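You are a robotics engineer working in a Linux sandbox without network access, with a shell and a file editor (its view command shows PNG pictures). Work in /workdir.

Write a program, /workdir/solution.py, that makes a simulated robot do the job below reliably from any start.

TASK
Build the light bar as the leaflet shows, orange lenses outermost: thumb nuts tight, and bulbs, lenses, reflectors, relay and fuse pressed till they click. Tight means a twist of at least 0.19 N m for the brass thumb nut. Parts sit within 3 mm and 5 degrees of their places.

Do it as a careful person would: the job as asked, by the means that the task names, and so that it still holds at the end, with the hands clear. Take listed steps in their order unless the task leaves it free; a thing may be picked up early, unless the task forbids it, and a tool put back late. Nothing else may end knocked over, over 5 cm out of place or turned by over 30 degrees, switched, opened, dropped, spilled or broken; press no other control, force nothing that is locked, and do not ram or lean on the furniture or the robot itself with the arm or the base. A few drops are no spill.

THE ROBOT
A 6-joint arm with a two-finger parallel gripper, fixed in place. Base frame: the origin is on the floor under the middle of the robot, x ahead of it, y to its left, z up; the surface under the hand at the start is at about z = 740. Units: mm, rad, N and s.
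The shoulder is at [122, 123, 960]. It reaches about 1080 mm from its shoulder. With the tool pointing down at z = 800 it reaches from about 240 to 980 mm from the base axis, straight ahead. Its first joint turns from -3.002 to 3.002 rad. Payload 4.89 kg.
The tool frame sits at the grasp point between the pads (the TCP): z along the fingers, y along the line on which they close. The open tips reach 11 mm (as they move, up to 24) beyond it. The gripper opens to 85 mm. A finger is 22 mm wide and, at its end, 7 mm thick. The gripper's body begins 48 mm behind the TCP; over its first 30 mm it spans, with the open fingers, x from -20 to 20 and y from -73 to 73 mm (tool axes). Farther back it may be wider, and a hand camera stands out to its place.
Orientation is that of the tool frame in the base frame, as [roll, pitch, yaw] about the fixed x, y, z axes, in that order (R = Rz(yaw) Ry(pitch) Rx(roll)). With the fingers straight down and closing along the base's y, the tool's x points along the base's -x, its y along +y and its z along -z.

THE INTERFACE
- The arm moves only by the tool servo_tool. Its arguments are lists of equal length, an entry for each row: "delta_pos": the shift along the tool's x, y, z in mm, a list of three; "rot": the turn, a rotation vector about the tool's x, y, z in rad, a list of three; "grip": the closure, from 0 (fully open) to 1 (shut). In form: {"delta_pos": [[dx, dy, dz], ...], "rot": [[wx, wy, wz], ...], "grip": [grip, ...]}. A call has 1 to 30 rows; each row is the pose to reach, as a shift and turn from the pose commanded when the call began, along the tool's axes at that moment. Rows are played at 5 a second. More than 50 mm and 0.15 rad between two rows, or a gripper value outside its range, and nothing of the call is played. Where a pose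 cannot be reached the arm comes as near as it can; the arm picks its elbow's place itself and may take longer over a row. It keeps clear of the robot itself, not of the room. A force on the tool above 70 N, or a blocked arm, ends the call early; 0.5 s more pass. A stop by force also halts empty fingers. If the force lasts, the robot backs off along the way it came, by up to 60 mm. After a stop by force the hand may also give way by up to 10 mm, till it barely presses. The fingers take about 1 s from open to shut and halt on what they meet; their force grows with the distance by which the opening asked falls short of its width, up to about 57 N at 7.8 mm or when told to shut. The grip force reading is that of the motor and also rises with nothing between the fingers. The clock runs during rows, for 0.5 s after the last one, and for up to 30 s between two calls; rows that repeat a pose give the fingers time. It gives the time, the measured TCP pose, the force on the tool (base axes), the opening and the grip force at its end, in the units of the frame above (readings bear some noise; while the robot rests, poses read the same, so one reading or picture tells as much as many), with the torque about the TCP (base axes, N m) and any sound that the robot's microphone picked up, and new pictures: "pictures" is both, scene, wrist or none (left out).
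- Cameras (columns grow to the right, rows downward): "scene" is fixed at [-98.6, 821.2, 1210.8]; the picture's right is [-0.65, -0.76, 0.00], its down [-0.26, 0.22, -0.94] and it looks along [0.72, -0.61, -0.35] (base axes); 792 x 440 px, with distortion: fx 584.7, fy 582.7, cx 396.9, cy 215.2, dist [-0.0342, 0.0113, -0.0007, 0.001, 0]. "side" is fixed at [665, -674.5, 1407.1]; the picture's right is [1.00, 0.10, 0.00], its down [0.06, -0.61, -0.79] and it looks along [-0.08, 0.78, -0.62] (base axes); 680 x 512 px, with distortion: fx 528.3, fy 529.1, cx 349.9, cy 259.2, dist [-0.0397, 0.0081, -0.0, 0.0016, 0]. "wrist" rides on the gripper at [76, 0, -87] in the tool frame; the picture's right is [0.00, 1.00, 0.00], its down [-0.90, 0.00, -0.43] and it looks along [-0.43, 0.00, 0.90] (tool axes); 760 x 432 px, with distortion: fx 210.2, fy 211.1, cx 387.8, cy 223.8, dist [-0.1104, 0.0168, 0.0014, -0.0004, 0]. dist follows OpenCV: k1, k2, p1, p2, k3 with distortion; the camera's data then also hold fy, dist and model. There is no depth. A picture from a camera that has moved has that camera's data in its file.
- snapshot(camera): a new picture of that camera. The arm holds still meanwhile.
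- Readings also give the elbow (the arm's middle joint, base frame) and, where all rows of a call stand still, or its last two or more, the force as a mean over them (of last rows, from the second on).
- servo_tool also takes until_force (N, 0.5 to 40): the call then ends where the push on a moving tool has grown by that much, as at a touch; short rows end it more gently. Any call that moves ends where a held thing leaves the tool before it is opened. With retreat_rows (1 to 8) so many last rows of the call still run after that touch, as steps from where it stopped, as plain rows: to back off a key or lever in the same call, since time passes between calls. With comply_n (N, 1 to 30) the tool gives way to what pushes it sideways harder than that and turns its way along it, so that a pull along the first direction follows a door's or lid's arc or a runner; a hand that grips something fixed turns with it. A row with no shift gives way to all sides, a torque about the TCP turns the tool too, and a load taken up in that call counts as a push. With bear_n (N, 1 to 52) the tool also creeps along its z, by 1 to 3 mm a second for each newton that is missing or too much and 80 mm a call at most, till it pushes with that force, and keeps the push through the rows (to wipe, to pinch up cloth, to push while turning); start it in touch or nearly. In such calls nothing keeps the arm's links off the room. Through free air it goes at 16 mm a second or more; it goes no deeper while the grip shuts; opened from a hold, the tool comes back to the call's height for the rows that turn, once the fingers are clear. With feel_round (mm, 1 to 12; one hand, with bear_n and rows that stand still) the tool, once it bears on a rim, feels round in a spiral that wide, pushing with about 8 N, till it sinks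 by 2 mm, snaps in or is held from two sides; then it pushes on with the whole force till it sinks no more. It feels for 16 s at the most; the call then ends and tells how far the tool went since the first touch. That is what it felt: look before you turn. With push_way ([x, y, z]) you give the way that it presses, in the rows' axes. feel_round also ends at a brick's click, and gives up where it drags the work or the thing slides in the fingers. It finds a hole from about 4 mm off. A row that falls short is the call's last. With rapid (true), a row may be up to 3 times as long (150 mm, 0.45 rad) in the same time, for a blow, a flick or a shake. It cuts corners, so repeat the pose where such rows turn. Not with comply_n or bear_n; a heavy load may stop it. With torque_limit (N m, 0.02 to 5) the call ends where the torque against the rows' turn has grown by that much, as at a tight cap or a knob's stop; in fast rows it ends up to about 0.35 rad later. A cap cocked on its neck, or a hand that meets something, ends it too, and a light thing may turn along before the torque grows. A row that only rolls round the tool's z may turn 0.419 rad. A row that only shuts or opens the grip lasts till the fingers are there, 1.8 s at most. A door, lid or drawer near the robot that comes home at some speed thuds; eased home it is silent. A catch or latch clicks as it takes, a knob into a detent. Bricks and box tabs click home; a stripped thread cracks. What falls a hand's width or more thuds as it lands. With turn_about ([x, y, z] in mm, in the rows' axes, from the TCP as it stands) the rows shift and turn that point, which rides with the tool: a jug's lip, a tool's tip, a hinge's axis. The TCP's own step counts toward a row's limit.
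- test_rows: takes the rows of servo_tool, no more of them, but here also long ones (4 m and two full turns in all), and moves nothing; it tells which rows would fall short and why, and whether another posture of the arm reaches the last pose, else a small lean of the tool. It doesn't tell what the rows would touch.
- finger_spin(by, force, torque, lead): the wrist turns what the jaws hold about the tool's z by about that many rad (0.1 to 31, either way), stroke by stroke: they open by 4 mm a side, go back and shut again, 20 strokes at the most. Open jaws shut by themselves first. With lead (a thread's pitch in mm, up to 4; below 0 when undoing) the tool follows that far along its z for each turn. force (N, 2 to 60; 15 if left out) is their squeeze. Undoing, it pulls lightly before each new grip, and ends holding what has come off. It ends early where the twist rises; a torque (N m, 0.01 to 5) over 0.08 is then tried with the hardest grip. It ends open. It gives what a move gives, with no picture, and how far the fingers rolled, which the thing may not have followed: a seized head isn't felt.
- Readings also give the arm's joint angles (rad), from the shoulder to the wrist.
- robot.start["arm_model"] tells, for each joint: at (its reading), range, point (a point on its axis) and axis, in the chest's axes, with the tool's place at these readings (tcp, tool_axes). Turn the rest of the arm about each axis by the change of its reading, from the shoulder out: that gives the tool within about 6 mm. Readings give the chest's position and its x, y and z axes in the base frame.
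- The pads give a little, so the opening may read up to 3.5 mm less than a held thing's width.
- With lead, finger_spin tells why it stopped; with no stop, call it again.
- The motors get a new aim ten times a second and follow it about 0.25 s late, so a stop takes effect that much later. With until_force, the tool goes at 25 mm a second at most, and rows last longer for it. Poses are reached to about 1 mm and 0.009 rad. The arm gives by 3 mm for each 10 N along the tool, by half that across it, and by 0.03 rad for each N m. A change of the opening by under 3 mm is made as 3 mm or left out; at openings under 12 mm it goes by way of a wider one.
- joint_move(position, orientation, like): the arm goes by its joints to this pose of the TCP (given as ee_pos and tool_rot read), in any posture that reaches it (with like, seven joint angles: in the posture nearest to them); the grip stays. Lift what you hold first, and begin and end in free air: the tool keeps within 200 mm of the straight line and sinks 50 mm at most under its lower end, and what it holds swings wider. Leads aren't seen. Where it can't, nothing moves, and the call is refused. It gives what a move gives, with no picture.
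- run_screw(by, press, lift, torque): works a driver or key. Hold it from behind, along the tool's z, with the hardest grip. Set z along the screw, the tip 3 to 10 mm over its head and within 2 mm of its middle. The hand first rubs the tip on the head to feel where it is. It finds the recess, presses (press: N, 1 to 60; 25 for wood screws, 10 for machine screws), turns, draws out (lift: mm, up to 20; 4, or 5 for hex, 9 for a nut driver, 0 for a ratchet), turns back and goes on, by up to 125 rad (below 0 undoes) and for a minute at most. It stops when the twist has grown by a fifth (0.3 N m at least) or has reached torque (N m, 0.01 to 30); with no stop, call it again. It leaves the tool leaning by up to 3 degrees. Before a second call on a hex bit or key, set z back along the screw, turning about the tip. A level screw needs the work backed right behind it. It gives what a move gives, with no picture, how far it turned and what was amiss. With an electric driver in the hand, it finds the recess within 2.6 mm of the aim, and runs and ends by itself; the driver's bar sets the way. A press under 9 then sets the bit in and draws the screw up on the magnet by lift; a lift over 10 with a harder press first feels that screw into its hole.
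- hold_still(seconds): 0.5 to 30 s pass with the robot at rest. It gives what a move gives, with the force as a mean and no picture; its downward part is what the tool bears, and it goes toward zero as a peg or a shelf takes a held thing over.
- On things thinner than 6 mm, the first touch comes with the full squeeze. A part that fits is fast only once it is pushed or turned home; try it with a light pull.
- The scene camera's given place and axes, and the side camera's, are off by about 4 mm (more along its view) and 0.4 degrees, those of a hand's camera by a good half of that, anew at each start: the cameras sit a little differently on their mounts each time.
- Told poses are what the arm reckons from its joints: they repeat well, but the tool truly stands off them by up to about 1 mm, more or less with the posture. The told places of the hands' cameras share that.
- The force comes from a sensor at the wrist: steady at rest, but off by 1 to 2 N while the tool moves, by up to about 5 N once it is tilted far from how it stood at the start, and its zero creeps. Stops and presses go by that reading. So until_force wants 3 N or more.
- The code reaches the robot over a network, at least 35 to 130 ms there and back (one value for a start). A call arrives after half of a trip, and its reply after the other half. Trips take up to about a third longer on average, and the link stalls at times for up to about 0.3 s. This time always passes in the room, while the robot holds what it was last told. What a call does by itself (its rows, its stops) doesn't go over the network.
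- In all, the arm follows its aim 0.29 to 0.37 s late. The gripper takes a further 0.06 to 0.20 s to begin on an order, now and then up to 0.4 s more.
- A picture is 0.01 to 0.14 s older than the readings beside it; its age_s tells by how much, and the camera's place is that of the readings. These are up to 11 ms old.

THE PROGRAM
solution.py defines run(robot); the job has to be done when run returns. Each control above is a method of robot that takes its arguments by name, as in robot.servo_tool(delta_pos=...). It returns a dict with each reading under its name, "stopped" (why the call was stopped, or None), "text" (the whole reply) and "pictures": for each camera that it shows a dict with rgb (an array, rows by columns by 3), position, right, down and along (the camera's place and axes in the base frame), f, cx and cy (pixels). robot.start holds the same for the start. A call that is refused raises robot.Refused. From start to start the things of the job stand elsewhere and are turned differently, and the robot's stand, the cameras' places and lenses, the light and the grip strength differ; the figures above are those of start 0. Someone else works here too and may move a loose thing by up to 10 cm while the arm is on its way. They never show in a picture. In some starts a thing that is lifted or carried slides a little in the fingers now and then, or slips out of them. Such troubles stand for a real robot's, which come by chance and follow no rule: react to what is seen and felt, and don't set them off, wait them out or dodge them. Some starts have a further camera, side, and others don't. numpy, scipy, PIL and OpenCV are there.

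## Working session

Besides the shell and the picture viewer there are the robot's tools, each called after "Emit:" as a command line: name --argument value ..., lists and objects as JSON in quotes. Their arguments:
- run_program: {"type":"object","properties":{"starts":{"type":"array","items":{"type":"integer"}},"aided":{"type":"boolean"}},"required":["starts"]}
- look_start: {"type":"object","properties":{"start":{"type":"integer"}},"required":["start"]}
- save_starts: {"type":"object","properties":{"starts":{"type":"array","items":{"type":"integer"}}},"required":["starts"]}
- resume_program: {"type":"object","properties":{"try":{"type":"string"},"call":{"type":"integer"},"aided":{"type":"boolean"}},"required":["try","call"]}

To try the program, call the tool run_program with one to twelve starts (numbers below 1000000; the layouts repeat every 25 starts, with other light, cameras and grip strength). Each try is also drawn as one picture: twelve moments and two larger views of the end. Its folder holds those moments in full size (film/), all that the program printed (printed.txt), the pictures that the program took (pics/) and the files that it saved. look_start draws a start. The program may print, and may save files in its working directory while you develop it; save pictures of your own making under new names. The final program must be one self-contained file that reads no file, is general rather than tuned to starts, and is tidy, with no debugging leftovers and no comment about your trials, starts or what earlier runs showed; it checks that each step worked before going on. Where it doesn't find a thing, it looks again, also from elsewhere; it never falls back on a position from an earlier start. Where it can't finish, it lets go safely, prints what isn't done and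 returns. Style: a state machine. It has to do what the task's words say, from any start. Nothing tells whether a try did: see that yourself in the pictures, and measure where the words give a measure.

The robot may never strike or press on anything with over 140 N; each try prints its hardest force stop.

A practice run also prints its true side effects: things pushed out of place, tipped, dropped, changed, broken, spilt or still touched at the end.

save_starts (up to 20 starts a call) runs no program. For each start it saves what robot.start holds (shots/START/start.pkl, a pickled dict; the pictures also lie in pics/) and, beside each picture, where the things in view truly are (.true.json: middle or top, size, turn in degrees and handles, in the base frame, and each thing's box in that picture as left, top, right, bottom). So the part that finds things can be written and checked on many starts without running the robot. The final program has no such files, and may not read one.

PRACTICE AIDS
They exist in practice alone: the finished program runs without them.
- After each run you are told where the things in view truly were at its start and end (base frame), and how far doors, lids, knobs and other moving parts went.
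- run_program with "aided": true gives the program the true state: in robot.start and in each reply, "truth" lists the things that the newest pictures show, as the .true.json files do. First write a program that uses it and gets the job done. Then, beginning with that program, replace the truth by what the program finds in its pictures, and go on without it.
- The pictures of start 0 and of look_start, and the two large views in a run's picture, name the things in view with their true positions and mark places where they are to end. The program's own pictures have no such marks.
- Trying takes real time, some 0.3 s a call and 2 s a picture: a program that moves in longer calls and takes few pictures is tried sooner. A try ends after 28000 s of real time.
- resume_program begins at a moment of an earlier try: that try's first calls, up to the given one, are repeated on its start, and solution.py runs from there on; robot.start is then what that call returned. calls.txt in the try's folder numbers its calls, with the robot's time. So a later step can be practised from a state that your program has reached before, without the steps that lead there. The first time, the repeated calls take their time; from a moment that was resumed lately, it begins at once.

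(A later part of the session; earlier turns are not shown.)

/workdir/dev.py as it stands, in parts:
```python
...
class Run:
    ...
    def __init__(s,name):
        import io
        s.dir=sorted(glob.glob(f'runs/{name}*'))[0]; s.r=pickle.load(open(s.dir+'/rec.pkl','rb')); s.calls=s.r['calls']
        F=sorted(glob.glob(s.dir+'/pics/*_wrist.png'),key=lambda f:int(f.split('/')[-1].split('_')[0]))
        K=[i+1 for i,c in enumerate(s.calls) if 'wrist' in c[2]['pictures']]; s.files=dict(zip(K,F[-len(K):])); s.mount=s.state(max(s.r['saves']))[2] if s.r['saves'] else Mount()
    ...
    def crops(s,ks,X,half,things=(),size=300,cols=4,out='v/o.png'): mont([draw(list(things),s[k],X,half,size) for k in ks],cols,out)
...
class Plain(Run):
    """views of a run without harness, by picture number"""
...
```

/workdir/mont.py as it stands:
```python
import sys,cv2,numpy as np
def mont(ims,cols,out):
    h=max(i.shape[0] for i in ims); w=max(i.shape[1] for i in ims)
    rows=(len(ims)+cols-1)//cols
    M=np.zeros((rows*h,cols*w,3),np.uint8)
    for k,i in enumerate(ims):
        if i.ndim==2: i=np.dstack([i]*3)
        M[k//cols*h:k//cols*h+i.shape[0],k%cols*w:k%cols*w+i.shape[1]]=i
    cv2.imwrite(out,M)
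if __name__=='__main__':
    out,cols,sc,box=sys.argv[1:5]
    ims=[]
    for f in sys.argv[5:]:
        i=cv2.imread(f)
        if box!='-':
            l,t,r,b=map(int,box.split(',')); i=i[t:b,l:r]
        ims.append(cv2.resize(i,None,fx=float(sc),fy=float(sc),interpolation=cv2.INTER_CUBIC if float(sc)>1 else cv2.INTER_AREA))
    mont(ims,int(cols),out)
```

View /workdir/v/o.png

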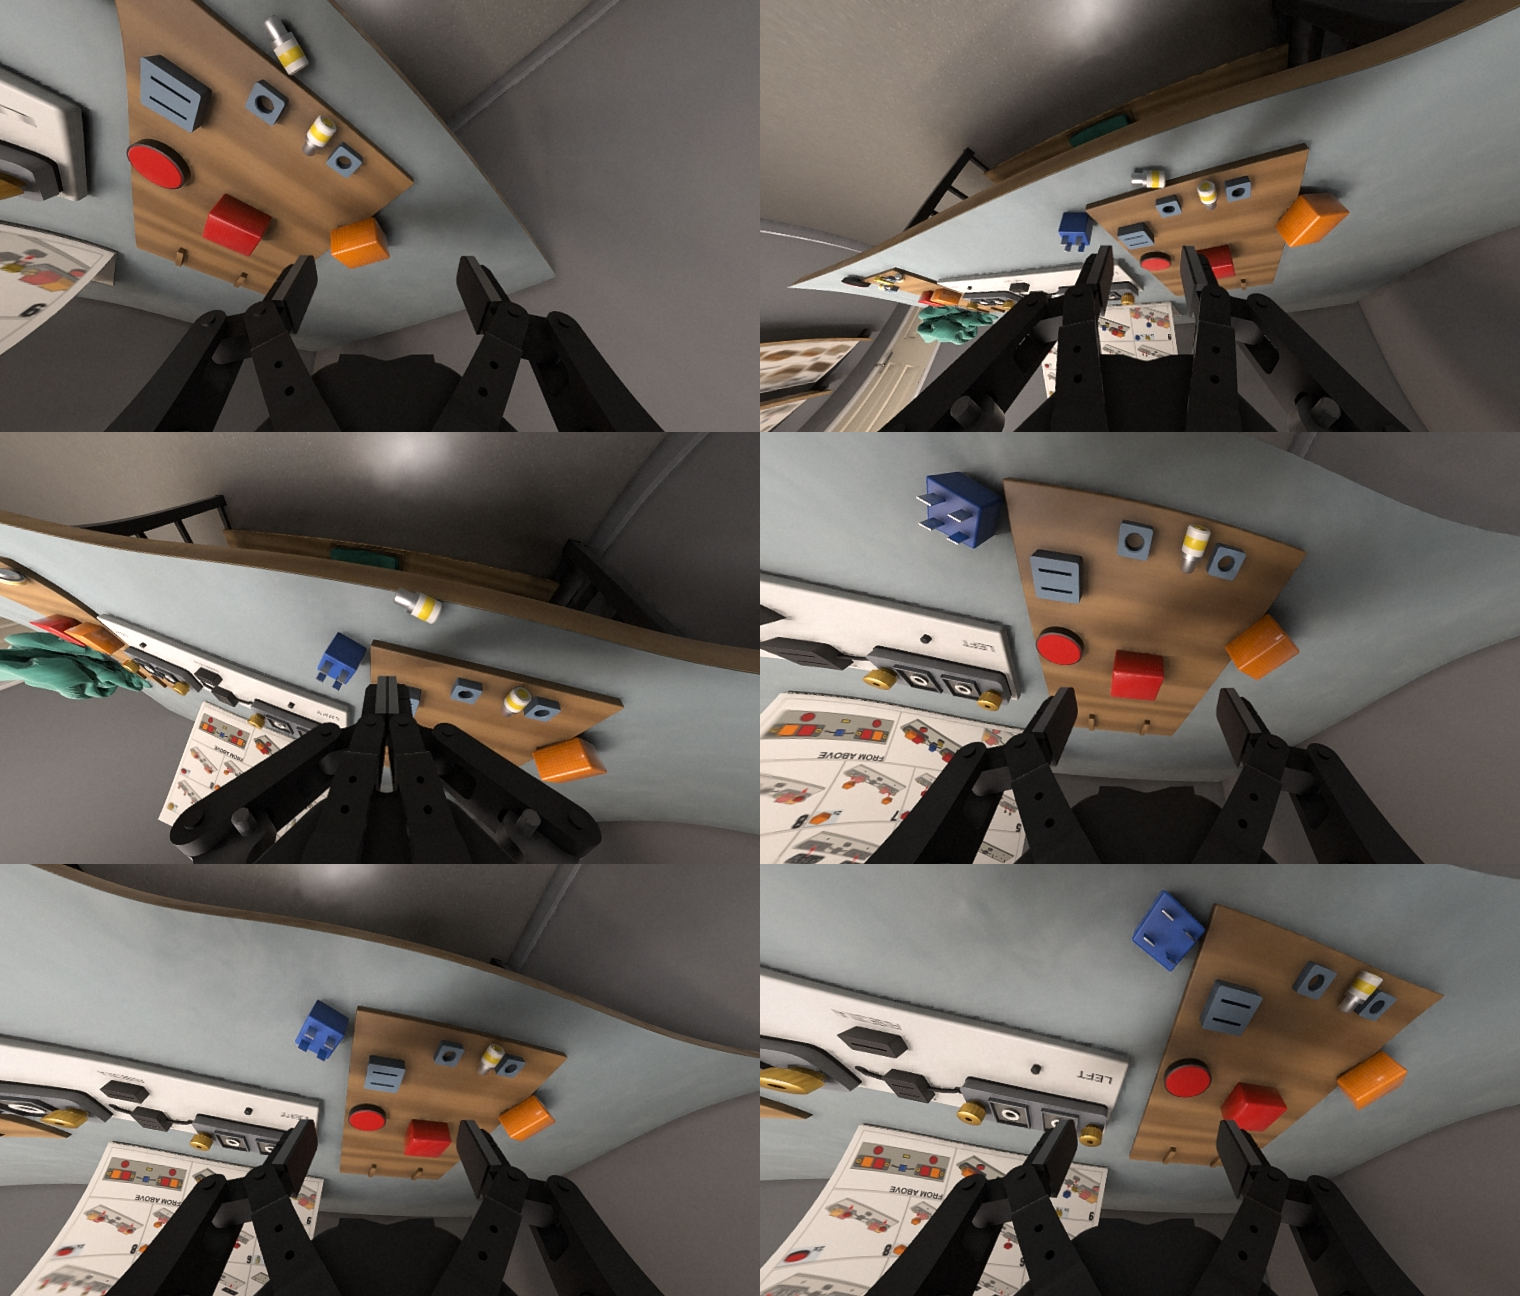

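Emit:
run_program --starts '[186,187,188,189,190,191,192,193,194,195,196,197]'

```text
start 186: the program ran to its end; ended at 1267 s after 569 calls; force stops 0; side effects: none; picture: runs/047_start186/film.png
truly, at the start (base frame, mm): white light bar middle [755.0, 270.0, 760.0], turned -96.0 degrees; black gasket middle [825.0, 615.0, 759.0], turned -90.0 degrees; grey lamp back middle [740.0, 615.0, 756.0], turned -90.0 degrees; black gasket middle [823.0, -82.0, 759.0], turned -89.0 degrees; grey lamp back middle [738.0, -83.0, 756.0], turned -89.0 degrees; brass thumb nut middle [566.0, 686.0, 758.0], turned -151.0 degrees; led bulb middle [510.0, 716.0, 747.0], turned -158.0 degrees; brass thumb nut middle [593.0, 627.0, 758.0], turned -90.0 degrees; led bulb middle [551.0, 596.0, 763.0], turned -90.0 degrees; orange lens middle [659.0, 688.0, 763.0], turned -90.0 degrees; red lens middle [659.0, 615.0, 763.0], turned -90.0 degrees; round reflector middle [659.0, 542.0, 754.0], turned -90.0 degrees; blue relay middle [536.0, 542.0, 763.0], turned -173.0 degrees; brass thumb nut middle [540.0, -80.0, 758.0], turned -45.0 degrees; led bulb middle [539.0, -11.0, 756.0], turned 14.0 degrees; brass thumb nut middle [535.0, -173.0, 758.0], turned 163.0 degrees
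truly, at the end (base frame, mm): white light bar middle [751.0, 269.0, 760.0], turned -97.0 degrees; black gasket middle [795.0, 404.0, 756.0], turned -97.0 degrees; grey lamp back middle [795.0, 405.0, 765.0], turned -97.0 degrees; black gasket middle [759.0, 127.0, 756.0], turned 83.0 degrees; grey lamp back middle [759.0, 127.0, 765.0], turned 82.0 degrees; brass thumb nut middle [786.0, 343.0, 777.0], turned -180.0 degrees; led bulb middle [791.0, 378.0, 776.0], turned -96.0 degrees; brass thumb nut middle [802.0, 466.0, 777.0], turned -113.0 degrees; led bulb middle [798.0, 430.0, 776.0], turned -113.0 degrees; orange lens middle [798.0, 430.0, 783.0], turned -97.0 degrees; red lens middle [791.0, 378.0, 783.0], turned -97.0 degrees; round reflector middle [733.0, 412.0, 759.0], turned -114.0 degrees; blue relay middle [780.0, 265.0, 775.0], turned -97.0 degrees; brass thumb nut middle [751.0, 65.0, 777.0], turned -22.0 degrees; led bulb middle [762.0, 152.0, 776.0], turned -113.0 degrees; brass thumb nut middle [766.0, 188.0, 777.0], turned -168.0 degrees
The light bar is built.

start 187: the program ran to its end; ended at 1457 s after 666 calls; force stops 0; side effects: none; picture: runs/047_start187/film.png
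truly, at the start (base frame, mm): white light bar middle [687.0, 203.0, 760.0], turned -120.0 degrees; black gasket middle [825.0, 556.0, 759.0], turned -91.0 degrees; grey lamp back middle [740.0, 557.0, 756.0], turned -91.0 degrees; black gasket middle [825.0, -135.0, 759.0], turned -90.0 degrees; grey lamp back middle [740.0, -135.0, 757.0], turned -90.0 degrees; brass thumb nut middle [568.0, 657.0, 758.0], turned 66.0 degrees; led bulb middle [512.0, 507.0, 747.0], turned 165.0 degrees; brass thumb nut middle [593.0, 571.0, 758.0], turned -91.0 degrees; led bulb middle [554.0, 522.0, 756.0], turned -179.0 degrees; orange lens middle [660.0, 631.0, 763.0], turned -91.0 degrees; red lens middle [659.0, 558.0, 763.0], turned -91.0 degrees; round reflector middle [661.0, 497.0, 754.0], turned 90.0 degrees; blue relay middle [538.0, 471.0, 763.0], turned -179.0 degrees; brass thumb nut middle [628.0, -70.0, 758.0], turned -165.0 degrees; led bulb middle [610.0, -162.0, 756.0], turned 131.0 degrees; brass thumb nut middle [600.0, -309.0, 749.0], turned 149.0 degrees
truly, at the end (base frame, mm): white light bar middle [687.0, 203.0, 760.0], turned -120.0 degrees; black gasket middle [779.0, 311.0, 756.0], turned -120.0 degrees; grey lamp back middle [780.0, 311.0, 765.0], turned -120.0 degrees; black gasket middle [640.0, 69.0, 756.0], turned 60.0 degrees; grey lamp back middle [639.0, 69.0, 765.0], turned 60.0 degrees; brass thumb nut middle [671.0, 122.0, 777.0], turned 14.0 degrees; led bulb middle [767.0, 289.0, 776.0], turned 119.0 degrees; brass thumb nut middle [811.0, 365.0, 777.0], turned -115.0 degrees; led bulb middle [793.0, 334.0, 776.0], turned -130.0 degrees; orange lens middle [793.0, 334.0, 783.0], turned -120.0 degrees; red lens middle [767.0,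 289.0, 783.0], turned -120.0 degrees; round reflector middle [726.0, 342.0, 759.0], turned 50.0 degrees; blue relay middle [713.0, 188.0, 775.0], turned 60.0 degrees; brass thumb nut middle [749.0, 257.0, 777.0], turned -137.0 degrees; led bulb middle [626.0, 46.0, 776.0], turned 59.0 degrees; brass thumb nut middle [608.0, 15.0, 777.0], turned 159.0 degrees
fuse: the part isn't fast yet
The light bar is built.

start 188: the program ran to its end; ended at 1322 s after 581 calls; force stops 0; side effects: none; picture: runs/047_start188/film.png
truly, at the start (base frame, mm): white light bar middle [717.0, 221.0, 760.0], turned -101.0 degrees; black gasket middle [825.0, 565.0, 759.0], turned -90.0 degrees; grey lamp back middle [740.0, 565.0, 756.0], turned -90.0 degrees; black gasket middle [825.0, -135.0, 759.0], turned -90.0 degrees; grey lamp back middle [740.0, -135.0, 756.0], turned -90.0 degrees; brass thumb nut middle [593.0, 639.0, 758.0], turned -90.0 degrees; led bulb middle [547.0, 474.0, 756.0], turned -150.0 degrees; brass thumb nut middle [602.0, 551.0, 758.0], turned -19.0 degrees; led bulb middle [539.0, 653.0, 756.0], turned 91.0 degrees; orange lens middle [671.0, 664.0, 763.0], turned -15.0 degrees; red lens middle [667.0, 558.0, 763.0], turned 118.0 degrees; round reflector middle [659.0, 492.0, 754.0], turned -90.0 degrees; blue relay middle [807.0, 694.0, 754.0], turned 101.0 degrees; brass thumb nut middle [593.0, -61.0, 758.0], turned -90.0 degrees; led bulb middle [558.0, -191.0, 756.0], turned 19.0 degrees; brass thumb nut middle [608.0, -143.0, 758.0], turned -6.0 degrees
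truly, at the end (base frame, mm): white light bar middle [708.0, 217.0, 760.0], turned -102.0 degrees; black gasket middle [761.0, 349.0, 756.0], turned -102.0 degrees; grey lamp back middle [762.0, 349.0, 765.0], turned -101.0 degrees; black gasket middle [706.0, 75.0, 756.0], turned 79.0 degrees; grey lamp back middle [706.0, 74.0, 765.0], turned 79.0 degrees; brass thumb nut middle [718.0, 135.0, 777.0], turned -132.0 degrees; led bulb middle [767.0, 374.0, 776.0], turned -177.0 degrees; brass thumb nut middle [774.0, 410.0, 777.0], turned -57.0 degrees; led bulb middle [757.0, 323.0, 776.0], turned -162.0 degrees; orange lens middle [767.0, 374.0, 783.0], turned 79.0 degrees; red lens middle [757.0, 323.0, 783.0], turned 79.0 degrees; round reflector middle [701.0, 361.0, 759.0], turned -119.0 degrees; blue relay middle [738.0, 211.0, 775.0], turned 78.0 degrees; brass thumb nut middle [749.0, 288.0, 777.0], turned -57.0 degrees; led bulb middle [711.0, 100.0, 776.0], turned -87.0 degrees; brass thumb nut middle [694.0, 14.0, 777.0], turned -15.0 degrees
The light bar is built.

start 189: the program ran to its end; ended at 665 s after 295 calls; force stops 0; side effects: none; picture: runs/047_start189/film.png
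truly, at the start (base frame, mm): white light bar middle [788.0, 222.0, 760.0], turned -87.0 degrees; black gasket middle [875.0, 565.0, 759.0], turned -90.0 degrees; grey lamp back middle [790.0, 565.0, 757.0], turned -90.0 degrees; black gasket middle [875.0, -135.0, 759.0], turned -90.0 degrees; grey lamp back middle [790.0, -135.0, 757.0], turned -90.0 degrees; brass thumb nut middle [600.0, 688.0, 752.0], turned 179.0 degrees; led bulb middle [618.0, 618.0, 756.0], turned -170.0 degrees; brass thumb nut middle [645.0, 559.0, 758.0], turned 43.0 degrees; led bulb middle [789.0, 679.0, 747.0], turned 97.0 degrees; orange lens middle [709.0, 638.0, 763.0], turned -90.0 degrees; red lens middle [709.0, 565.0, 763.0], turned -90.0 degrees; round reflector middle [709.0, 492.0, 754.0], turned -90.0 degrees; blue relay middle [641.0, 434.0, 754.0], turned -116.0 degrees; brass thumb nut middle [650.0, -82.0, 758.0], turned -163.0 degrees; led bulb middle [569.0, -130.0, 747.0], turned -161.0 degrees; brass thumb nut middle [591.0, 1.0, 749.0], turned 90.0 degrees
truly, at the end (base frame, mm): white light bar middle [789.0, 217.0, 760.0], turned -88.0 degrees; black gasket middle [809.0, 359.0, 756.0], turned -88.0 degrees; grey lamp back middle [782.0, 344.0, 765.0], turned -95.0 degrees; black gasket middle [820.0, 78.0, 756.0], turned -88.0 degrees; grey lamp back middle [810.0, 358.0, 780.0], turned 92.0 degrees; brass thumb nut middle [600.0, 688.0, 752.0], turned 179.0 degrees; led bulb middle [618.0, 618.0, 756.0], turned -170.0 degrees; brass thumb nut middle [645.0, 559.0, 758.0], turned 43.0 degrees; led bulb middle [789.0, 679.0, 747.0], turned 97.0 degrees; orange lens middle [709.0, 638.0, 763.0], turned -90.0 degrees; red lens middle [709.0, 565.0, 763.0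], turned -90.0 degrees; round reflector middle [709.0, 492.0, 754.0], turned -90.0 degrees; blue relay middle [641.0, 434.0, 754.0], turned -116.0 degrees; brass thumb nut middle [650.0, -82.0, 758.0], turned -162.0 degrees; led bulb middle [569.0, -130.0, 747.0], turned -161.0 degrees; brass thumb nut middle [591.0, 1.0, 749.0], turned 90.0 degrees
left lamp back: the part isn't fast yet
left lamp back: the part isn't fast yet
left lamp back: the part isn't fast yet
left lamp back: the part isn't fast yet
left lamp back: the part isn't fast yet
left lamp back: the part isn't fast yet
left lamp back: the part isn't fast yet
left lamp back: the part isn't fast yet
left lamp back: the part isn't fast yet
left lamp back: the part isn't fast yet
left lamp back: the part isn't fast yet
left lamp back: the part isn't fast yet
Not done: left lamp back, right lamp back, left outer thumb nut, left inner thumb nut, right outer thumb nut, right inner thumb nut, left outer bulb, left inner bulb, right outer bulb, right inner bulb, left red lens, right red lens, left orange lens, right orange lens, left reflector, right reflector, relay, fuse

start 190: the program ran to its end; ended at 1483 s after 604 calls; force stops 0; side effects: none; picture: runs/047_start190/film.png
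truly, at the start (base frame, mm): white light bar middle [659.0, 264.0, 760.0], turned -91.0 degrees; black gasket middle [784.0, 622.0, 759.0], turned -89.0 degrees; grey lamp back middle [699.0, 620.0, 756.0], turned -89.0 degrees; black gasket middle [781.0, -93.0, 759.0], turned -94.0 degrees; grey lamp back middle [696.0, -88.0, 757.0], turned -94.0 degrees; brass thumb nut middle [550.0, 690.0, 758.0], turned -89.0 degrees; led bulb middle [541.0, 482.0, 747.0], turned 44.0 degrees; brass thumb nut middle [552.0, 628.0, 758.0], turned -89.0 degrees; led bulb middle [514.0, 699.0, 756.0], turned -85.0 degrees; orange lens middle [616.0, 691.0, 763.0], turned -89.0 degrees; red lens middle [618.0, 618.0, 763.0], turned -89.0 degrees; round reflector middle [620.0, 545.0, 754.0], turned -89.0 degrees; blue relay middle [497.0, 568.0, 763.0], turned 151.0 degrees; brass thumb nut middle [463.0, -178.0, 752.0], turned 13.0 degrees; led bulb middle [718.0, -205.0, 747.0], turned -36.0 degrees; brass thumb nut middle [609.0, -20.0, 758.0], turned -28.0 degrees
truly, at the end (base frame, mm): white light bar middle [658.0, 264.0, 760.0], turned -91.0 degrees; black gasket middle [686.0, 404.0, 756.0], turned -91.0 degrees; grey lamp back middle [687.0, 404.0, 765.0], turned -91.0 degrees; black gasket middle [681.0, 124.0, 756.0], turned -91.0 degrees; grey lamp back middle [681.0, 124.0, 765.0], turned 89.0 degrees; brass thumb nut middle [682.0, 186.0, 777.0], turned -169.0 degrees; led bulb middle [687.0, 430.0, 776.0], turned -60.0 degrees; brass thumb nut middle [688.0, 466.0, 777.0], turned -113.0 degrees; led bulb middle [686.0, 378.0, 776.0], turned 103.0 degrees; orange lens middle [687.0, 430.0, 783.0], turned -91.0 degrees; red lens middle [686.0, 378.0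, 783.0], turned -91.0 degrees; round reflector middle [625.0, 405.0, 759.0], turned -115.0 degrees; blue relay middle [688.0, 264.0, 775.0], turned 89.0 degrees; brass thumb nut middle [680.0, 62.0, 777.0], turned 168.0 degrees; led bulb middle [681.0, 150.0, 776.0], turned 13.0 degrees; brass thumb nut middle [685.0, 342.0, 777.0], turned -12.0 degrees
right inner bulb: the fingers missed the part
right inner bulb: the fingers missed the part
The light bar is built.

start 191: the program ran to its end; ended at 1548 s after 634 calls; force stops 0; side effects: none; picture: runs/047_start191/film.png
truly, at the start (base frame, mm): white light bar middle [714.0, 354.0, 760.0], turned -90.0 degrees; black gasket middle [825.0, 715.0, 759.0], turned -90.0 degrees; grey lamp back middle [740.0, 715.0, 757.0], turned -90.0 degrees; black gasket middle [825.0, 15.0, 759.0], turned -90.0 degrees; grey lamp back middle [740.0, 15.0, 757.0], turned -90.0 degrees; brass thumb nut middle [541.0, 832.0, 752.0], turned -180.0 degrees; led bulb middle [518.0, 745.0, 747.0], turned 165.0 degrees; brass thumb nut middle [589.0, 694.0, 758.0], turned 155.0 degrees; led bulb middle [572.0, 735.0, 756.0], turned 39.0 degrees; orange lens middle [621.0, 813.0, 763.0], turned 66.0 degrees; red lens middle [659.0, 715.0, 763.0], turned -90.0 degrees; round reflector middle [659.0, 642.0, 754.0], turned -90.0 degrees; blue relay middle [549.0, 645.0, 763.0], turned -158.0 degrees; brass thumb nut middle [590.0, 125.0, 750.0], turned -165.0 degrees; led bulb middle [525.0, 132.0, 747.0], turned 88.0 degrees; brass thumb nut middle [585.0, 48.0, 758.0], turned -103.0 degrees
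truly, at the end (base frame, mm): white light bar middle [714.0, 354.0, 760.0], turned -90.0 degrees; black gasket middle [741.0, 494.0, 756.0], turned -91.0 degrees; grey lamp back middle [741.0, 494.0, 765.0], turned -91.0 degrees; black gasket middle [738.0, 214.0, 756.0], turned 89.0 degrees; grey lamp back middle [738.0, 214.0, 765.0], turned 89.0 degrees; brass thumb nut middle [739.0, 276.0, 777.0], turned -74.0 degrees; led bulb middle [741.0, 468.0, 776.0], turned 149.0 degrees; brass thumb nut middle [741.0, 556.0, 777.0], turned 134.0 degrees; led bulb middle [741.0, 520.0, 777.0], turned -105.0 degrees; orange lens middle [741.0, 520.0, 783.0], turned 90.0 degrees; red lens middle [740.0, 468.0, 783.0], turned -90.0 degrees; round reflector middle [679.0, 495.0, 759.0], turned -118.0 degrees; blue relay middle [744.0, 354.0, 775.0], turned -90.0 degrees; brass thumb nut middle [740.0, 432.0, 777.0], turned -170.0 degrees; led bulb middle [738.0, 188.0, 776.0], turned -31.0 degrees; brass thumb nut middle [738.0, 152.0, 777.0], turned -106.0 degrees
left inner thumb nut: the part has slipped out
The light bar is built.

start 192: the program ran to its end; ended at 1326 s after 577 calls; force stops 0; side effects: none; picture: runs/047_start192/film.png
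truly, at the start (base frame, mm): white light bar middle [717.0, 205.0, 760.0], turned -93.0 degrees; black gasket middle [825.0, 565.0, 759.0], turned -90.0 degrees; grey lamp back middle [740.0, 565.0, 756.0], turned -90.0 degrees; black gasket middle [825.0, -135.0, 759.0], turned -90.0 degrees; grey lamp back middle [740.0, -135.0, 756.0], turned -90.0 degrees; brass thumb nut middle [587.0, 619.0, 758.0], turned -156.0 degrees; led bulb middle [545.0, 582.0, 756.0], turned 90.0 degrees; brass thumb nut middle [593.0, 577.0, 758.0], turned -90.0 degrees; led bulb middle [517.0, 530.0, 747.0], turned 175.0 degrees; orange lens middle [659.0, 638.0, 763.0], turned -90.0 degrees; red lens middle [659.0, 565.0, 763.0], turned -90.0 degrees; round reflector middle [659.0, 492.0, 754.0], turned -90.0 degrees; blue relay middle [591.0, 466.0, 763.0], turned -87.0 degrees; brass thumb nut middle [598.0, -78.0, 758.0], turned -139.0 degrees; led bulb middle [607.0, -223.0, 756.0], turned 44.0 degrees; brass thumb nut middle [642.0, -77.0, 758.0], turned -3.0 degrees
truly, at the end (base frame, mm): white light bar middle [717.0, 205.0, 760.0], turned -93.0 degrees; black gasket middle [751.0, 343.0, 756.0], turned -93.0 degrees; grey lamp back middle [750.0, 343.0, 765.0], turned -93.0 degrees; black gasket middle [735.0, 63.0, 756.0], turned -93.0 degrees; grey lamp back middle [735.0, 64.0, 765.0], turned -93.0 degrees; brass thumb nut middle [738.0, 125.0, 777.0], turned 154.0 degrees; led bulb middle [749.0, 317.0, 776.0], turned 72.0 degrees; brass thumb nut middle [753.0, 405.0, 777.0], turned -107.0 degrees; led bulb middle [751.0, 369.0, 776.0], turned -168.0 degrees; orange lens middle [751.0, 369.0, 783.0], turned -93.0 degrees; red lens middle [749.0, 317.0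, 783.0], turned -93.0 degrees; round reflector middle [688.0, 346.0, 759.0], turned -102.0 degrees; blue relay middle [746.0, 203.0, 775.0], turned -93.0 degrees; brass thumb nut middle [732.0, 2.0, 777.0], turned -140.0 degrees; led bulb middle [736.0, 89.0, 776.0], turned 163.0 degrees; brass thumb nut middle [747.0, 281.0, 777.0], turned 19.0 degrees
The light bar is built.

start 193: the program ran to its end; ended at 1316 s after 562 calls; force stops 0; side effects: none; picture: runs/047_start193/film.png
truly, at the start (base frame, mm): white light bar middle [678.0, 273.0, 760.0], turned -95.0 degrees; black gasket middle [782.0, 619.0, 759.0], turned -92.0 degrees; grey lamp back middle [697.0, 622.0, 757.0], turned -92.0 degrees; black gasket middle [781.0, -79.0, 759.0], turned -86.0 degrees; grey lamp back middle [704.0, -118.0, 756.0], turned -80.0 degrees; brass thumb nut middle [549.0, 507.0, 749.0], turned 45.0 degrees; led bulb middle [470.0, 602.0, 747.0], turned -176.0 degrees; brass thumb nut middle [550.0, 640.0, 758.0], turned -92.0 degrees; led bulb middle [479.0, 699.0, 747.0], turned 175.0 degrees; orange lens middle [565.0, 701.0, 763.0], turned -80.0 degrees; red lens middle [619.0, 633.0, 763.0], turned 168.0 degrees; round reflector middle [613.0, 552.0, 754.0], turned -92.0 degrees; blue relay middle [504.0, 552.0, 763.0], turned -168.0 degrees; brass thumb nut middle [525.0, -71.0, 759.0], turned 159.0 degrees; led bulb middle [541.0, -120.0, 756.0], turned -54.0 degrees; brass thumb nut middle [516.0, -183.0, 758.0], turned -176.0 degrees
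truly, at the end (base frame, mm): white light bar middle [678.0, 273.0, 760.0], turned -95.0 degrees; black gasket middle [717.0, 410.0, 756.0], turned -95.0 degrees; grey lamp back middle [717.0, 410.0, 765.0], turned -95.0 degrees; black gasket middle [690.0, 131.0, 756.0], turned 85.0 degrees; grey lamp back middle [691.0, 131.0, 765.0], turned 85.0 degrees; brass thumb nut middle [723.0, 472.0, 777.0], turned -16.0 degrees; led bulb middle [719.0, 436.0, 776.0], turned -171.0 degrees; brass thumb nut middle [711.0, 348.0, 777.0], turned -116.0 degrees; led bulb middle [714.0, 384.0, 776.0], turned 24.0 degrees; orange lens middle [719.0, 436.0, 783.0], turned -95.0 degrees; red lens middle [714.0, 384.0, 783.0], turned -95.0 degrees; round reflector middle [655.0, 416.0, 759.0], turned -118.0 degrees; blue relay middle [708.0, 271.0, 775.0], turned 85.0 degrees; brass thumb nut middle [685.0, 70.0, 777.0], turned 165.0 degrees; led bulb middle [688.0, 105.0, 776.0], turned 159.0 degrees; brass thumb nut middle [696.0, 193.0, 777.0], turned -165.0 degrees
The light bar is built.

start 194: the program ran to its end; ended at 1347 s after 584 calls; force stops 0; side effects: none; picture: runs/047_start194/film.png
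truly, at the start (base frame, mm): white light bar middle [650.0, 205.0, 760.0], turned -90.0 degrees; black gasket middle [776.0, 559.0, 759.0], turned -91.0 degrees; grey lamp back middle [691.0, 560.0, 756.0], turned -91.0 degrees; black gasket middle [775.0, -135.0, 759.0], turned -90.0 degrees; grey lamp back middle [690.0, -135.0, 757.0], turned -90.0 degrees; brass thumb nut middle [548.0, 661.0, 758.0], turned 176.0 degrees; led bulb middle [487.0, 525.0, 756.0], turned 19.0 degrees; brass thumb nut middle [555.0, 549.0, 758.0], turned 55.0 degrees; led bulb middle [473.0, 644.0, 750.0], turned 152.0 degrees; orange lens middle [601.0, 648.0, 763.0], turned -79.0 degrees; red lens middle [610.0, 561.0, 763.0], turned -91.0 degrees; round reflector middle [582.0, 487.0, 754.0], turned 151.0 degrees; blue relay middle [482.0, 476.0, 763.0], turned -167.0 degrees; brass thumb nut middle [544.0, -110.0, 758.0], turned -139.0 degrees; led bulb middle [463.0, -72.0, 747.0], turned 179.0 degrees; brass thumb nut middle [553.0, -258.0, 749.0], turned -54.0 degrees
truly, at the end (base frame, mm): white light bar middle [650.0, 205.0, 760.0], turned -90.0 degrees; black gasket middle [675.0, 345.0, 756.0], turned -90.0 degrees; grey lamp back middle [675.0, 345.0, 765.0], turned -90.0 degrees; black gasket middle [676.0, 65.0, 756.0], turned -90.0 degrees; grey lamp back middle [677.0, 65.0, 765.0], turned -90.0 degrees; brass thumb nut middle [675.0, 283.0, 777.0], turned 151.0 degrees; led bulb middle [675.0, 371.0, 776.0], turned -45.0 degrees; brass thumb nut middle [675.0, 407.0, 777.0], turned 41.0 degrees; led bulb middle [675.0, 319.0, 776.0], turned 135.0 degrees; orange lens middle [675.0, 371.0, 783.0], turned -90.0 degrees; red lens middle [675.0, 319.0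, 783.0], turned -90.0 degrees; round reflector middle [613.0, 345.0, 759.0], turned 136.0 degrees; blue relay middle [680.0, 205.0, 775.0], turned 90.0 degrees; brass thumb nut middle [676.0, 3.0, 777.0], turned -139.0 degrees; led bulb middle [676.0, 39.0, 776.0], turned -15.0 degrees; brass thumb nut middle [676.0, 127.0, 777.0], turned 2.0 degrees
right outer bulb: the fingers met something on their way down
The light bar is built.

start 195: the program ran to its end; ended at 1638 s after 715 calls; force stops 0; side effects: none; picture: runs/047_start195/film.png
truly, at the start (base frame, mm): white light bar middle [477.0, 515.0, 760.0], turned -45.0 degrees; black gasket middle [325.0, 841.0, 759.0], turned -45.0 degrees; grey lamp back middle [265.0, 781.0, 757.0], turned -45.0 degrees; black gasket middle [817.0, 350.0, 759.0], turned -44.0 degrees; grey lamp back middle [758.0, 288.0, 756.0], turned -44.0 degrees; brass thumb nut middle [168.0, 847.0, 752.0], turned -136.0 degrees; led bulb middle [53.0, 702.0, 756.0], turned 119.0 degrees; brass thumb nut middle [164.0, 665.0, 758.0], turned -159.0 degrees; led bulb middle [192.0, 868.0, 747.0], turned 141.0 degrees; orange lens middle [123.0, 714.0, 763.0], turned -141.0 degrees; red lens middle [208.0, 724.0, 763.0], turned -45.0 degrees; round reflector middle [260.0, 672.0, 754.0], turned -45.0 degrees; blue relay middle [166.0, 584.0, 763.0], turned -154.0 degrees; brass thumb nut middle [603.0, 234.0, 758.0], turned -44.0 degrees; led bulb middle [549.0, 147.0, 747.0], turned 8.0 degrees; brass thumb nut middle [643.0, 164.0, 758.0], turned 139.0 degrees
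truly, at the end (base frame, mm): white light bar middle [477.0, 515.0, 760.0], turned -46.0 degrees; black gasket middle [397.0, 633.0, 756.0], turned -46.0 degrees; grey lamp back middle [398.0, 633.0, 765.0], turned -46.0 degrees; black gasket middle [594.0, 433.0, 756.0], turned -45.0 degrees; grey lamp back middle [594.0, 433.0, 765.0], turned -46.0 degrees; brass thumb nut middle [441.0, 589.0, 777.0], turned -112.0 degrees; led bulb middle [416.0, 614.0, 776.0], turned 106.0 degrees; brass thumb nut middle [354.0, 677.0, 777.0], turned 179.0 degrees; led bulb middle [379.0, 651.0, 776.0], turned -91.0 degrees; orange lens middle [379.0, 651.0, 783.0], turned -46.0 degrees; red lens middle [416.0, 614.0, 783.0], turned -45.0 degrees; round reflector middle [353.0, 589.0, 759.0], turned -53.0 degrees; blue relay middle [499.0, 535.0, 775.0], turned -46.0 degrees; brass thumb nut middle [637.0, 389.0, 777.0], turned -40.0 degrees; led bulb middle [575.0, 451.0, 776.0], turned -90.0 degrees; brass thumb nut middle [550.0, 477.0, 777.0], turned 103.0 degrees
left inner thumb nut: the part has slipped out
The light bar is built.

start 196: the program ran to its end; ended at 1430 s after 609 calls; force stops 0; side effects: none; picture: runs/047_start196/film.png
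truly, at the start (base frame, mm): white light bar middle [685.0, 273.0, 760.0], turned -94.0 degrees; black gasket middle [782.0, 622.0, 759.0], turned -89.0 degrees; grey lamp back middle [697.0, 621.0, 757.0], turned -89.0 degrees; black gasket middle [775.0, -85.0, 759.0], turned -90.0 degrees; grey lamp back middle [690.0, -85.0, 757.0], turned -90.0 degrees; brass thumb nut middle [444.0, 700.0, 749.0], turned 34.0 degrees; brass thumb nut middle [555.0, 597.0, 758.0], turned -90.0 degrees; led bulb middle [526.0, 648.0, 756.0], turned 131.0 degrees; orange lens middle [609.0, 725.0, 763.0], turned 31.0 degrees; red lens middle [616.0, 620.0, 763.0], turned -89.0 degrees; round reflector middle [617.0, 547.0, 754.0], turned -89.0 degrees; blue relay middle [492.0, 546.0, 763.0], turned -179.0 degrees; brass thumb nut middle [600.0, -176.0, 758.0], turned -13.0 degrees; led bulb middle [547.0, 33.0, 747.0], turned 53.0 degrees; brass thumb nut middle [465.0, -136.0, 752.0], turned -89.0 degrees; led bulb middle [495.0, -203.0, 747.0], turned -97.0 degrees
truly, at the end (base frame, mm): white light bar middle [684.0, 273.0, 760.0], turned -94.0 degrees; black gasket middle [719.0, 411.0, 756.0], turned -94.0 degrees; grey lamp back middle [719.0, 411.0, 765.0], turned -93.0 degrees; black gasket middle [701.0, 132.0, 756.0], turned 86.0 degrees; grey lamp back middle [701.0, 131.0, 765.0], turned 86.0 degrees; brass thumb nut middle [715.0, 349.0, 777.0], turned -99.0 degrees; brass thumb nut middle [723.0, 473.0, 777.0], turned -121.0 degrees; led bulb middle [718.0, 385.0, 776.0], turned 176.0 degrees; orange lens middle [721.0, 437.0, 783.0], turned 87.0 degrees; red lens middle [718.0, 385.0, 783.0], turned -93.0 degrees; round reflector middle [657.0, 415.0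, 759.0], turned -106.0 degrees; blue relay middle [714.0, 272.0, 775.0], turned 86.0 degrees; brass thumb nut middle [698.0, 70.0, 777.0], turned 6.0 degrees; led bulb middle [700.0, 105.0, 776.0], turned 131.0 degrees; brass thumb nut middle [705.0, 193.0, 777.0], turned -99.0 degrees; led bulb middle [703.0, 157.0, 776.0], turned 162.0 degrees
The light bar is built.

start 197: the program ran to its end; ended at 1659 s after 685 calls; force stops 0; side effects: none; picture: runs/047_start197/film.png
truly, at the start (base frame, mm): white light bar middle [648.0, 277.0, 760.0], turned 91.0 degrees; black gasket middle [775.0, 615.0, 759.0], turned -90.0 degrees; grey lamp back middle [690.0, 615.0, 756.0], turned -90.0 degrees; black gasket middle [775.0, -85.0, 759.0], turned -90.0 degrees; grey lamp back middle [690.0, -85.0, 756.0], turned -90.0 degrees; brass thumb nut middle [690.0, 724.0, 750.0], turned 0.0 degrees; led bulb middle [787.0, 731.0, 747.0], turned 101.0 degrees; brass thumb nut middle [543.0, 627.0, 758.0], turned -90.0 degrees; led bulb middle [465.0, 601.0, 747.0], turned -137.0 degrees; orange lens middle [609.0, 688.0, 763.0], turned -90.0 degrees; red lens middle [593.0, 605.0, 763.0], turned -96.0 degrees; round reflector middle [609.0, 542.0, 754.0], turned -90.0 degrees; blue relay middle [480.0, 520.0, 763.0], turned -143.0 degrees; brass thumb nut middle [553.0, -72.0, 758.0], turned 68.0 degrees; led bulb middle [495.0, -132.0, 756.0], turned -160.0 degrees; brass thumb nut middle [496.0, -17.0, 758.0], turned 115.0 degrees
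truly, at the end (base frame, mm): white light bar middle [645.0, 276.0, 760.0], turned 91.0 degrees; black gasket middle [616.0, 415.0, 756.0], turned -88.0 degrees; grey lamp back middle [616.0, 415.0, 765.0], turned -88.0 degrees; black gasket middle [623.0, 136.0, 756.0], turned -88.0 degrees; grey lamp back middle [623.0, 135.0, 765.0], turned -88.0 degrees; brass thumb nut middle [617.0, 353.0, 777.0], turned 124.0 degrees; led bulb middle [616.0, 389.0, 776.0], turned -104.0 degrees; brass thumb nut middle [614.0, 477.0, 777.0], turned -89.0 degrees; led bulb middle [615.0, 441.0, 776.0], turned -13.0 degrees; orange lens middle [615.0, 441.0, 782.0], turned -88.0 degrees; red lens middle [616.0, 389.0, 782.0], turned -89.0 degrees; round reflector middle [678.0, 417.0, 759.0], turned -109.0 degrees; blue relay middle [615.0, 275.0, 775.0], turned -89.0 degrees; brass thumb nut middle [621.0, 197.0, 777.0], turned 77.0 degrees; led bulb middle [622.0, 161.0, 776.0], turned -103.0 degrees; brass thumb nut middle [624.0, 73.0, 777.0], turned 158.0 degrees
right inner thumb nut: stopped in row 5: the held thing left the tool
right outer bulb: the fingers met something on their way down
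right outer bulb: the fingers missed the part
right outer bulb: the fingers missed the part
right outer bulb: the fingers missed the part
The light bar is built.
```

```bash
cd /workdir; ls runs/047_start189/pics | grep wrist.png | sed 's/_wrist.png//' | tr '\n' ' '; echo; cat src/55_job.py
```

```text
000 001 002 004 005 007 009 010 012 013 014 016 017 019 020 021 022 024 025 026 027 029 030 031 032 034 035 036 037 039 040 041 042 044 045 046 052 053 059 060 062 063 064 069 071 075 077 078 079 080 085 087 097 098 099 100 102 103 104 105 107 108 110 112 113 114 119 121 128 129 131 132 133 134 135 136 141 142 149 151 152 153 154 155 156 157 162 163 170 172 173 174 175 176 177 178 183 184 191 193 194 195 196 197 198 199 204 205 212 213 214 215 217 218 219 220 224 225 233 234 235 236 237 238 239 240 245 246 253 254 255 256 258 259 260 261 265 266 273 274 275 276 277 278 279 280 285 286 293 294 295 296 297 298 299 300 305 306 313 314 315 316 317 318 320 321 325 326 333 334 335 336 
# ---------------------------------------------------------------- the job

@dataclass(eq=False)
class Kind:
    name: str
    model: Model
    body: tuple  # the heights between which the fingers may take it
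    entry: float  # how far above its seat it first meets what guides it
    rests: tuple  # which of its directions point up where it is put down to be gripped anew, best first
    clicks: bool = True
    drop: float = 0.0  # how far above its seat it may be let go
    slides: bool = False  # whether it gives the fingers too little hold to be pressed home in their grip
    sinks: bool = False  # whether it has blades, which sink into their contacts as the push grows

    @property
    def caught(self):
        """Below this height above its seat, it has surely found its way in."""
        return 0.8 * self.entry - 0.4

    @property
    def shallow(self):
        """Whether its guide is so low that a small slide in the fingers could hide that it has gone in."""
        return self.entry < 7

    def is_started(self, pose, seat):
        """Whether it stands in what guides it, so that it only has to be pushed or turned home."""
        offset = pose[:3, 3] - seat[:3, 3]
        in_line = self.model in ROUND or abs(pose[:3, 0] @ seat[:3, 0]) > np.cos(4 * DEG)
        return in_line and norm(offset[:2]) < 2.5 and offset[2] < self.caught and pose[2, 2] > np.cos(10 * DEG)

    @cached_property
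    def grips(self):
        """Ways to take it: the tool's axes and the pads' middle in its frame, its width, and the gripped face."""
        found = []
        for axis in range(self.model in ROUND, 3 if self.model.radius < 30 else 2):
            heights = self.model.corners[:, 2]
            bottom, top = (0, 0.1) if axis == 2 else self.body
            body = self.model.corners[(heights >= bottom) & (heights <= top)]
            low, high = body.min(0), body.max(0)
            if axis == 2:
                high[2] = heights.max()
            elif self.model in ROUND:
                low[0] = high[0] = 0
            elif self.model in PLATES:
                low[0], high[0] = low[0] + 9, high[0] - 9
            size, middle = high - low, (high + low) / 2
            if size[axis] > 60:
                continue
            face = np.array(list(itertools.product(*[
                np.linspace(-side / 2, side / 2, int(side) + 1) if k != axis else [0] for k, side in enumerate(size)])))
            stations = (0, -20, 20, -42, 42, -56, 56) if self.model in PLATES else (0,)
            for station, angle, flip in itertools.product(stations, np.arange(0, 360, 7.5) * DEG, (0, np.pi)):
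                pose = shift(middle + station * X) @ swing(Y, np.eye(3)[axis]) @ turn(Y, angle) @ turn(Z, flip)
                found.append((pose, size[axis], ((face - station * X) @ pose[:3, :3])[:, ::2]))
        return found


NUT_HOLD = 7.5  # how far above the underside of a nut the finger tips stay, to clear the rims of the lamp back
KINDS = {kind.model: kind for kind in [
    Kind("gasket", GASKET, (0, 4), 26, (Z,), clicks=False, drop=6.0),
    Kind("lamp back", BACK, (0, 9.8), 22, (Z,), clicks=False),
    Kind("thumb nut", NUT, (6, 17.6), 12, (Z, X), clicks=False),
    Kind("bulb", BULB, (13, 26.6), 10, (X,)),
    Kind("red lens", RED_LENS, (0, 26), 4, (Z, X, Y)),
    Kind("orange lens", ORANGE_LENS, (0, 26), 4, (Z, X, Y)),
    Kind("reflector", REFLECTOR, (0, 7.8), 5, (Z, X), slides=True),
    Kind("relay", RELAY, (11.2, RELAY_TOP), 11.2, (X, Y), sinks=True),
    Kind("fuse", FUSE, (12.6, 33), 12.6, (Y,), sinks=True)]}


@dataclass(eq=False)
class Job:
    """One part's place: `spot` in the frame of the bar, or of the part that fills the `host` job."""
    kind: Kind
    where: str
    spot: tuple
    host: "Job" = None
    part: Thing = None
    attempts: int = 0
    pushes: int = 0

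    @property
    def done(self):
        return self.part is not None

    def __str__(self):
        return f"{self.where} {self.kind.name}".strip()


def leaflet_jobs():
    sides = list(zip(("left", "right"), LAMPS))
    backs = [Job(KINDS[BACK], side, (x, y, BAR_TOP + 4)) for side, (x, y) in sides]
    ends = [(back, f"{back.where} {end}", sign * np.sign(back.spot[0]))
            for back in backs for end, sign in (("outer", 1), ("inner", -1))]
    return [*[Job(KINDS[GASKET], side, (x, y, BAR_TOP)) for side, (x, y) in sides],
            *backs,
            *[Job(KINDS[NUT], end, tuple(np.add(back.spot, (way * HOLES[1], 0, 10)))) for back, end, way in ends],
            *[Job(KINDS[BULB], end, (way * BAYS[1], 0, 3.2), back) for back, end, way in ends],
            *[Job(KINDS[RED_LENS], back.where, (way * BAYS[1], 0, 10.8), back) for back, _, way in ends[1::2]],
            *[Job(KINDS[ORANGE_LENS], back.where, (way * BAYS[1], 0, 10.8), back) for back, _, way in ends[::2]],
            *[Job(KINDS[REFLECTOR], side, (*peg, BAR_TOP)) for (side, _), peg in zip(sides, PEGS)],
            Job(KINDS[RELAY], "", (*RELAY_SOCKET, 15.3)),
            Job(KINDS[FUSE], "", (*FUSE_SOCKET, 15))]
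```

View /workdir/runs/047_start189/film.png

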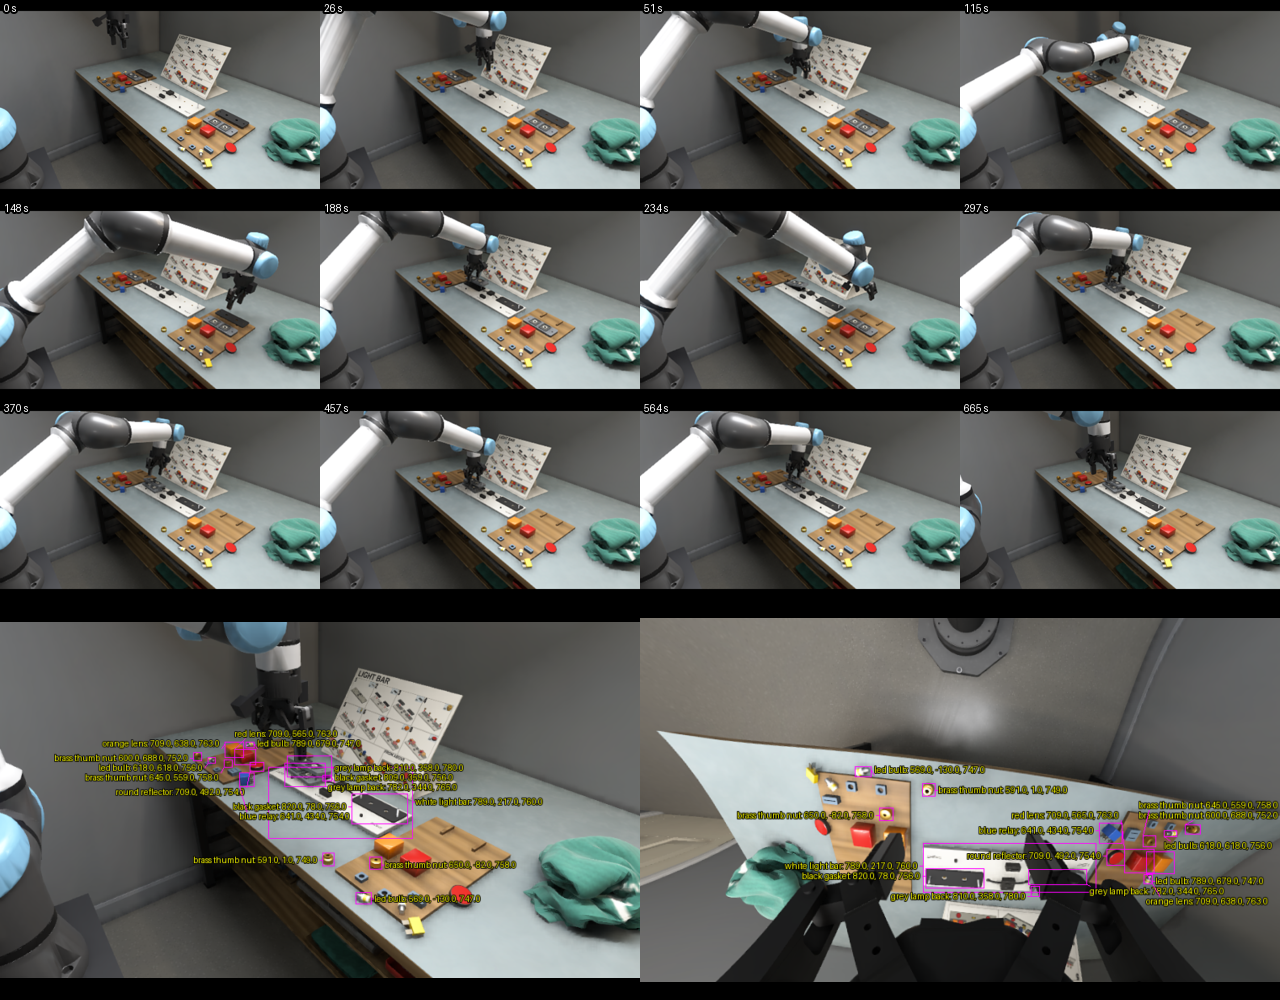

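```bash
cd /workdir && sed -n 76,124p runs/047_start189/calls.txt | tr '\n' ';' | sed 's/ s servo_tool//g'; OMP_NUM_THREADS=1 python -c "
from dev import *
r=Plain('047_start189'); r.crops([80,85,87,97,98,99,100,102,103,104,105,107],[800,350,765],110,size=380,cols=4)
"
```

```text
76 202.7;77 205.8;78 207.6;79 209.4;80 213.4;81 215.0;82 216.6;83 221.2;84 222.8;85 224.0;86 232.3;87 233.7;88 235.1;89 236.8;90 252.2;91 255.9;92 257.9;93 259.2;94 265.8;95 267.3;96 268.6;97 270.6;98 272.6;99 273.5;100 274.3;101 275.5;102 276.9;103 280.0;104 281.8;105 283.7;106 287.4;107 289.0;108 290.4;109 294.6;110 297.4;111 299.4;112 301.3;113 302.5;114 304.2;115 305.5;116 307.7;117 309.7;118 310.5;119 311.4;120 312.4;121 313.8;122 316.9;123 318.7;124 320.5;/workdir/dev.py:26: RuntimeWarning: divide by zero encountered in scalar divide
  im=cv2.warpAffine(v.rgb,M,(size,size),flags=cv2.INTER_CUBIC); im=bgr(im*min(2.2,120/im.mean()))
```

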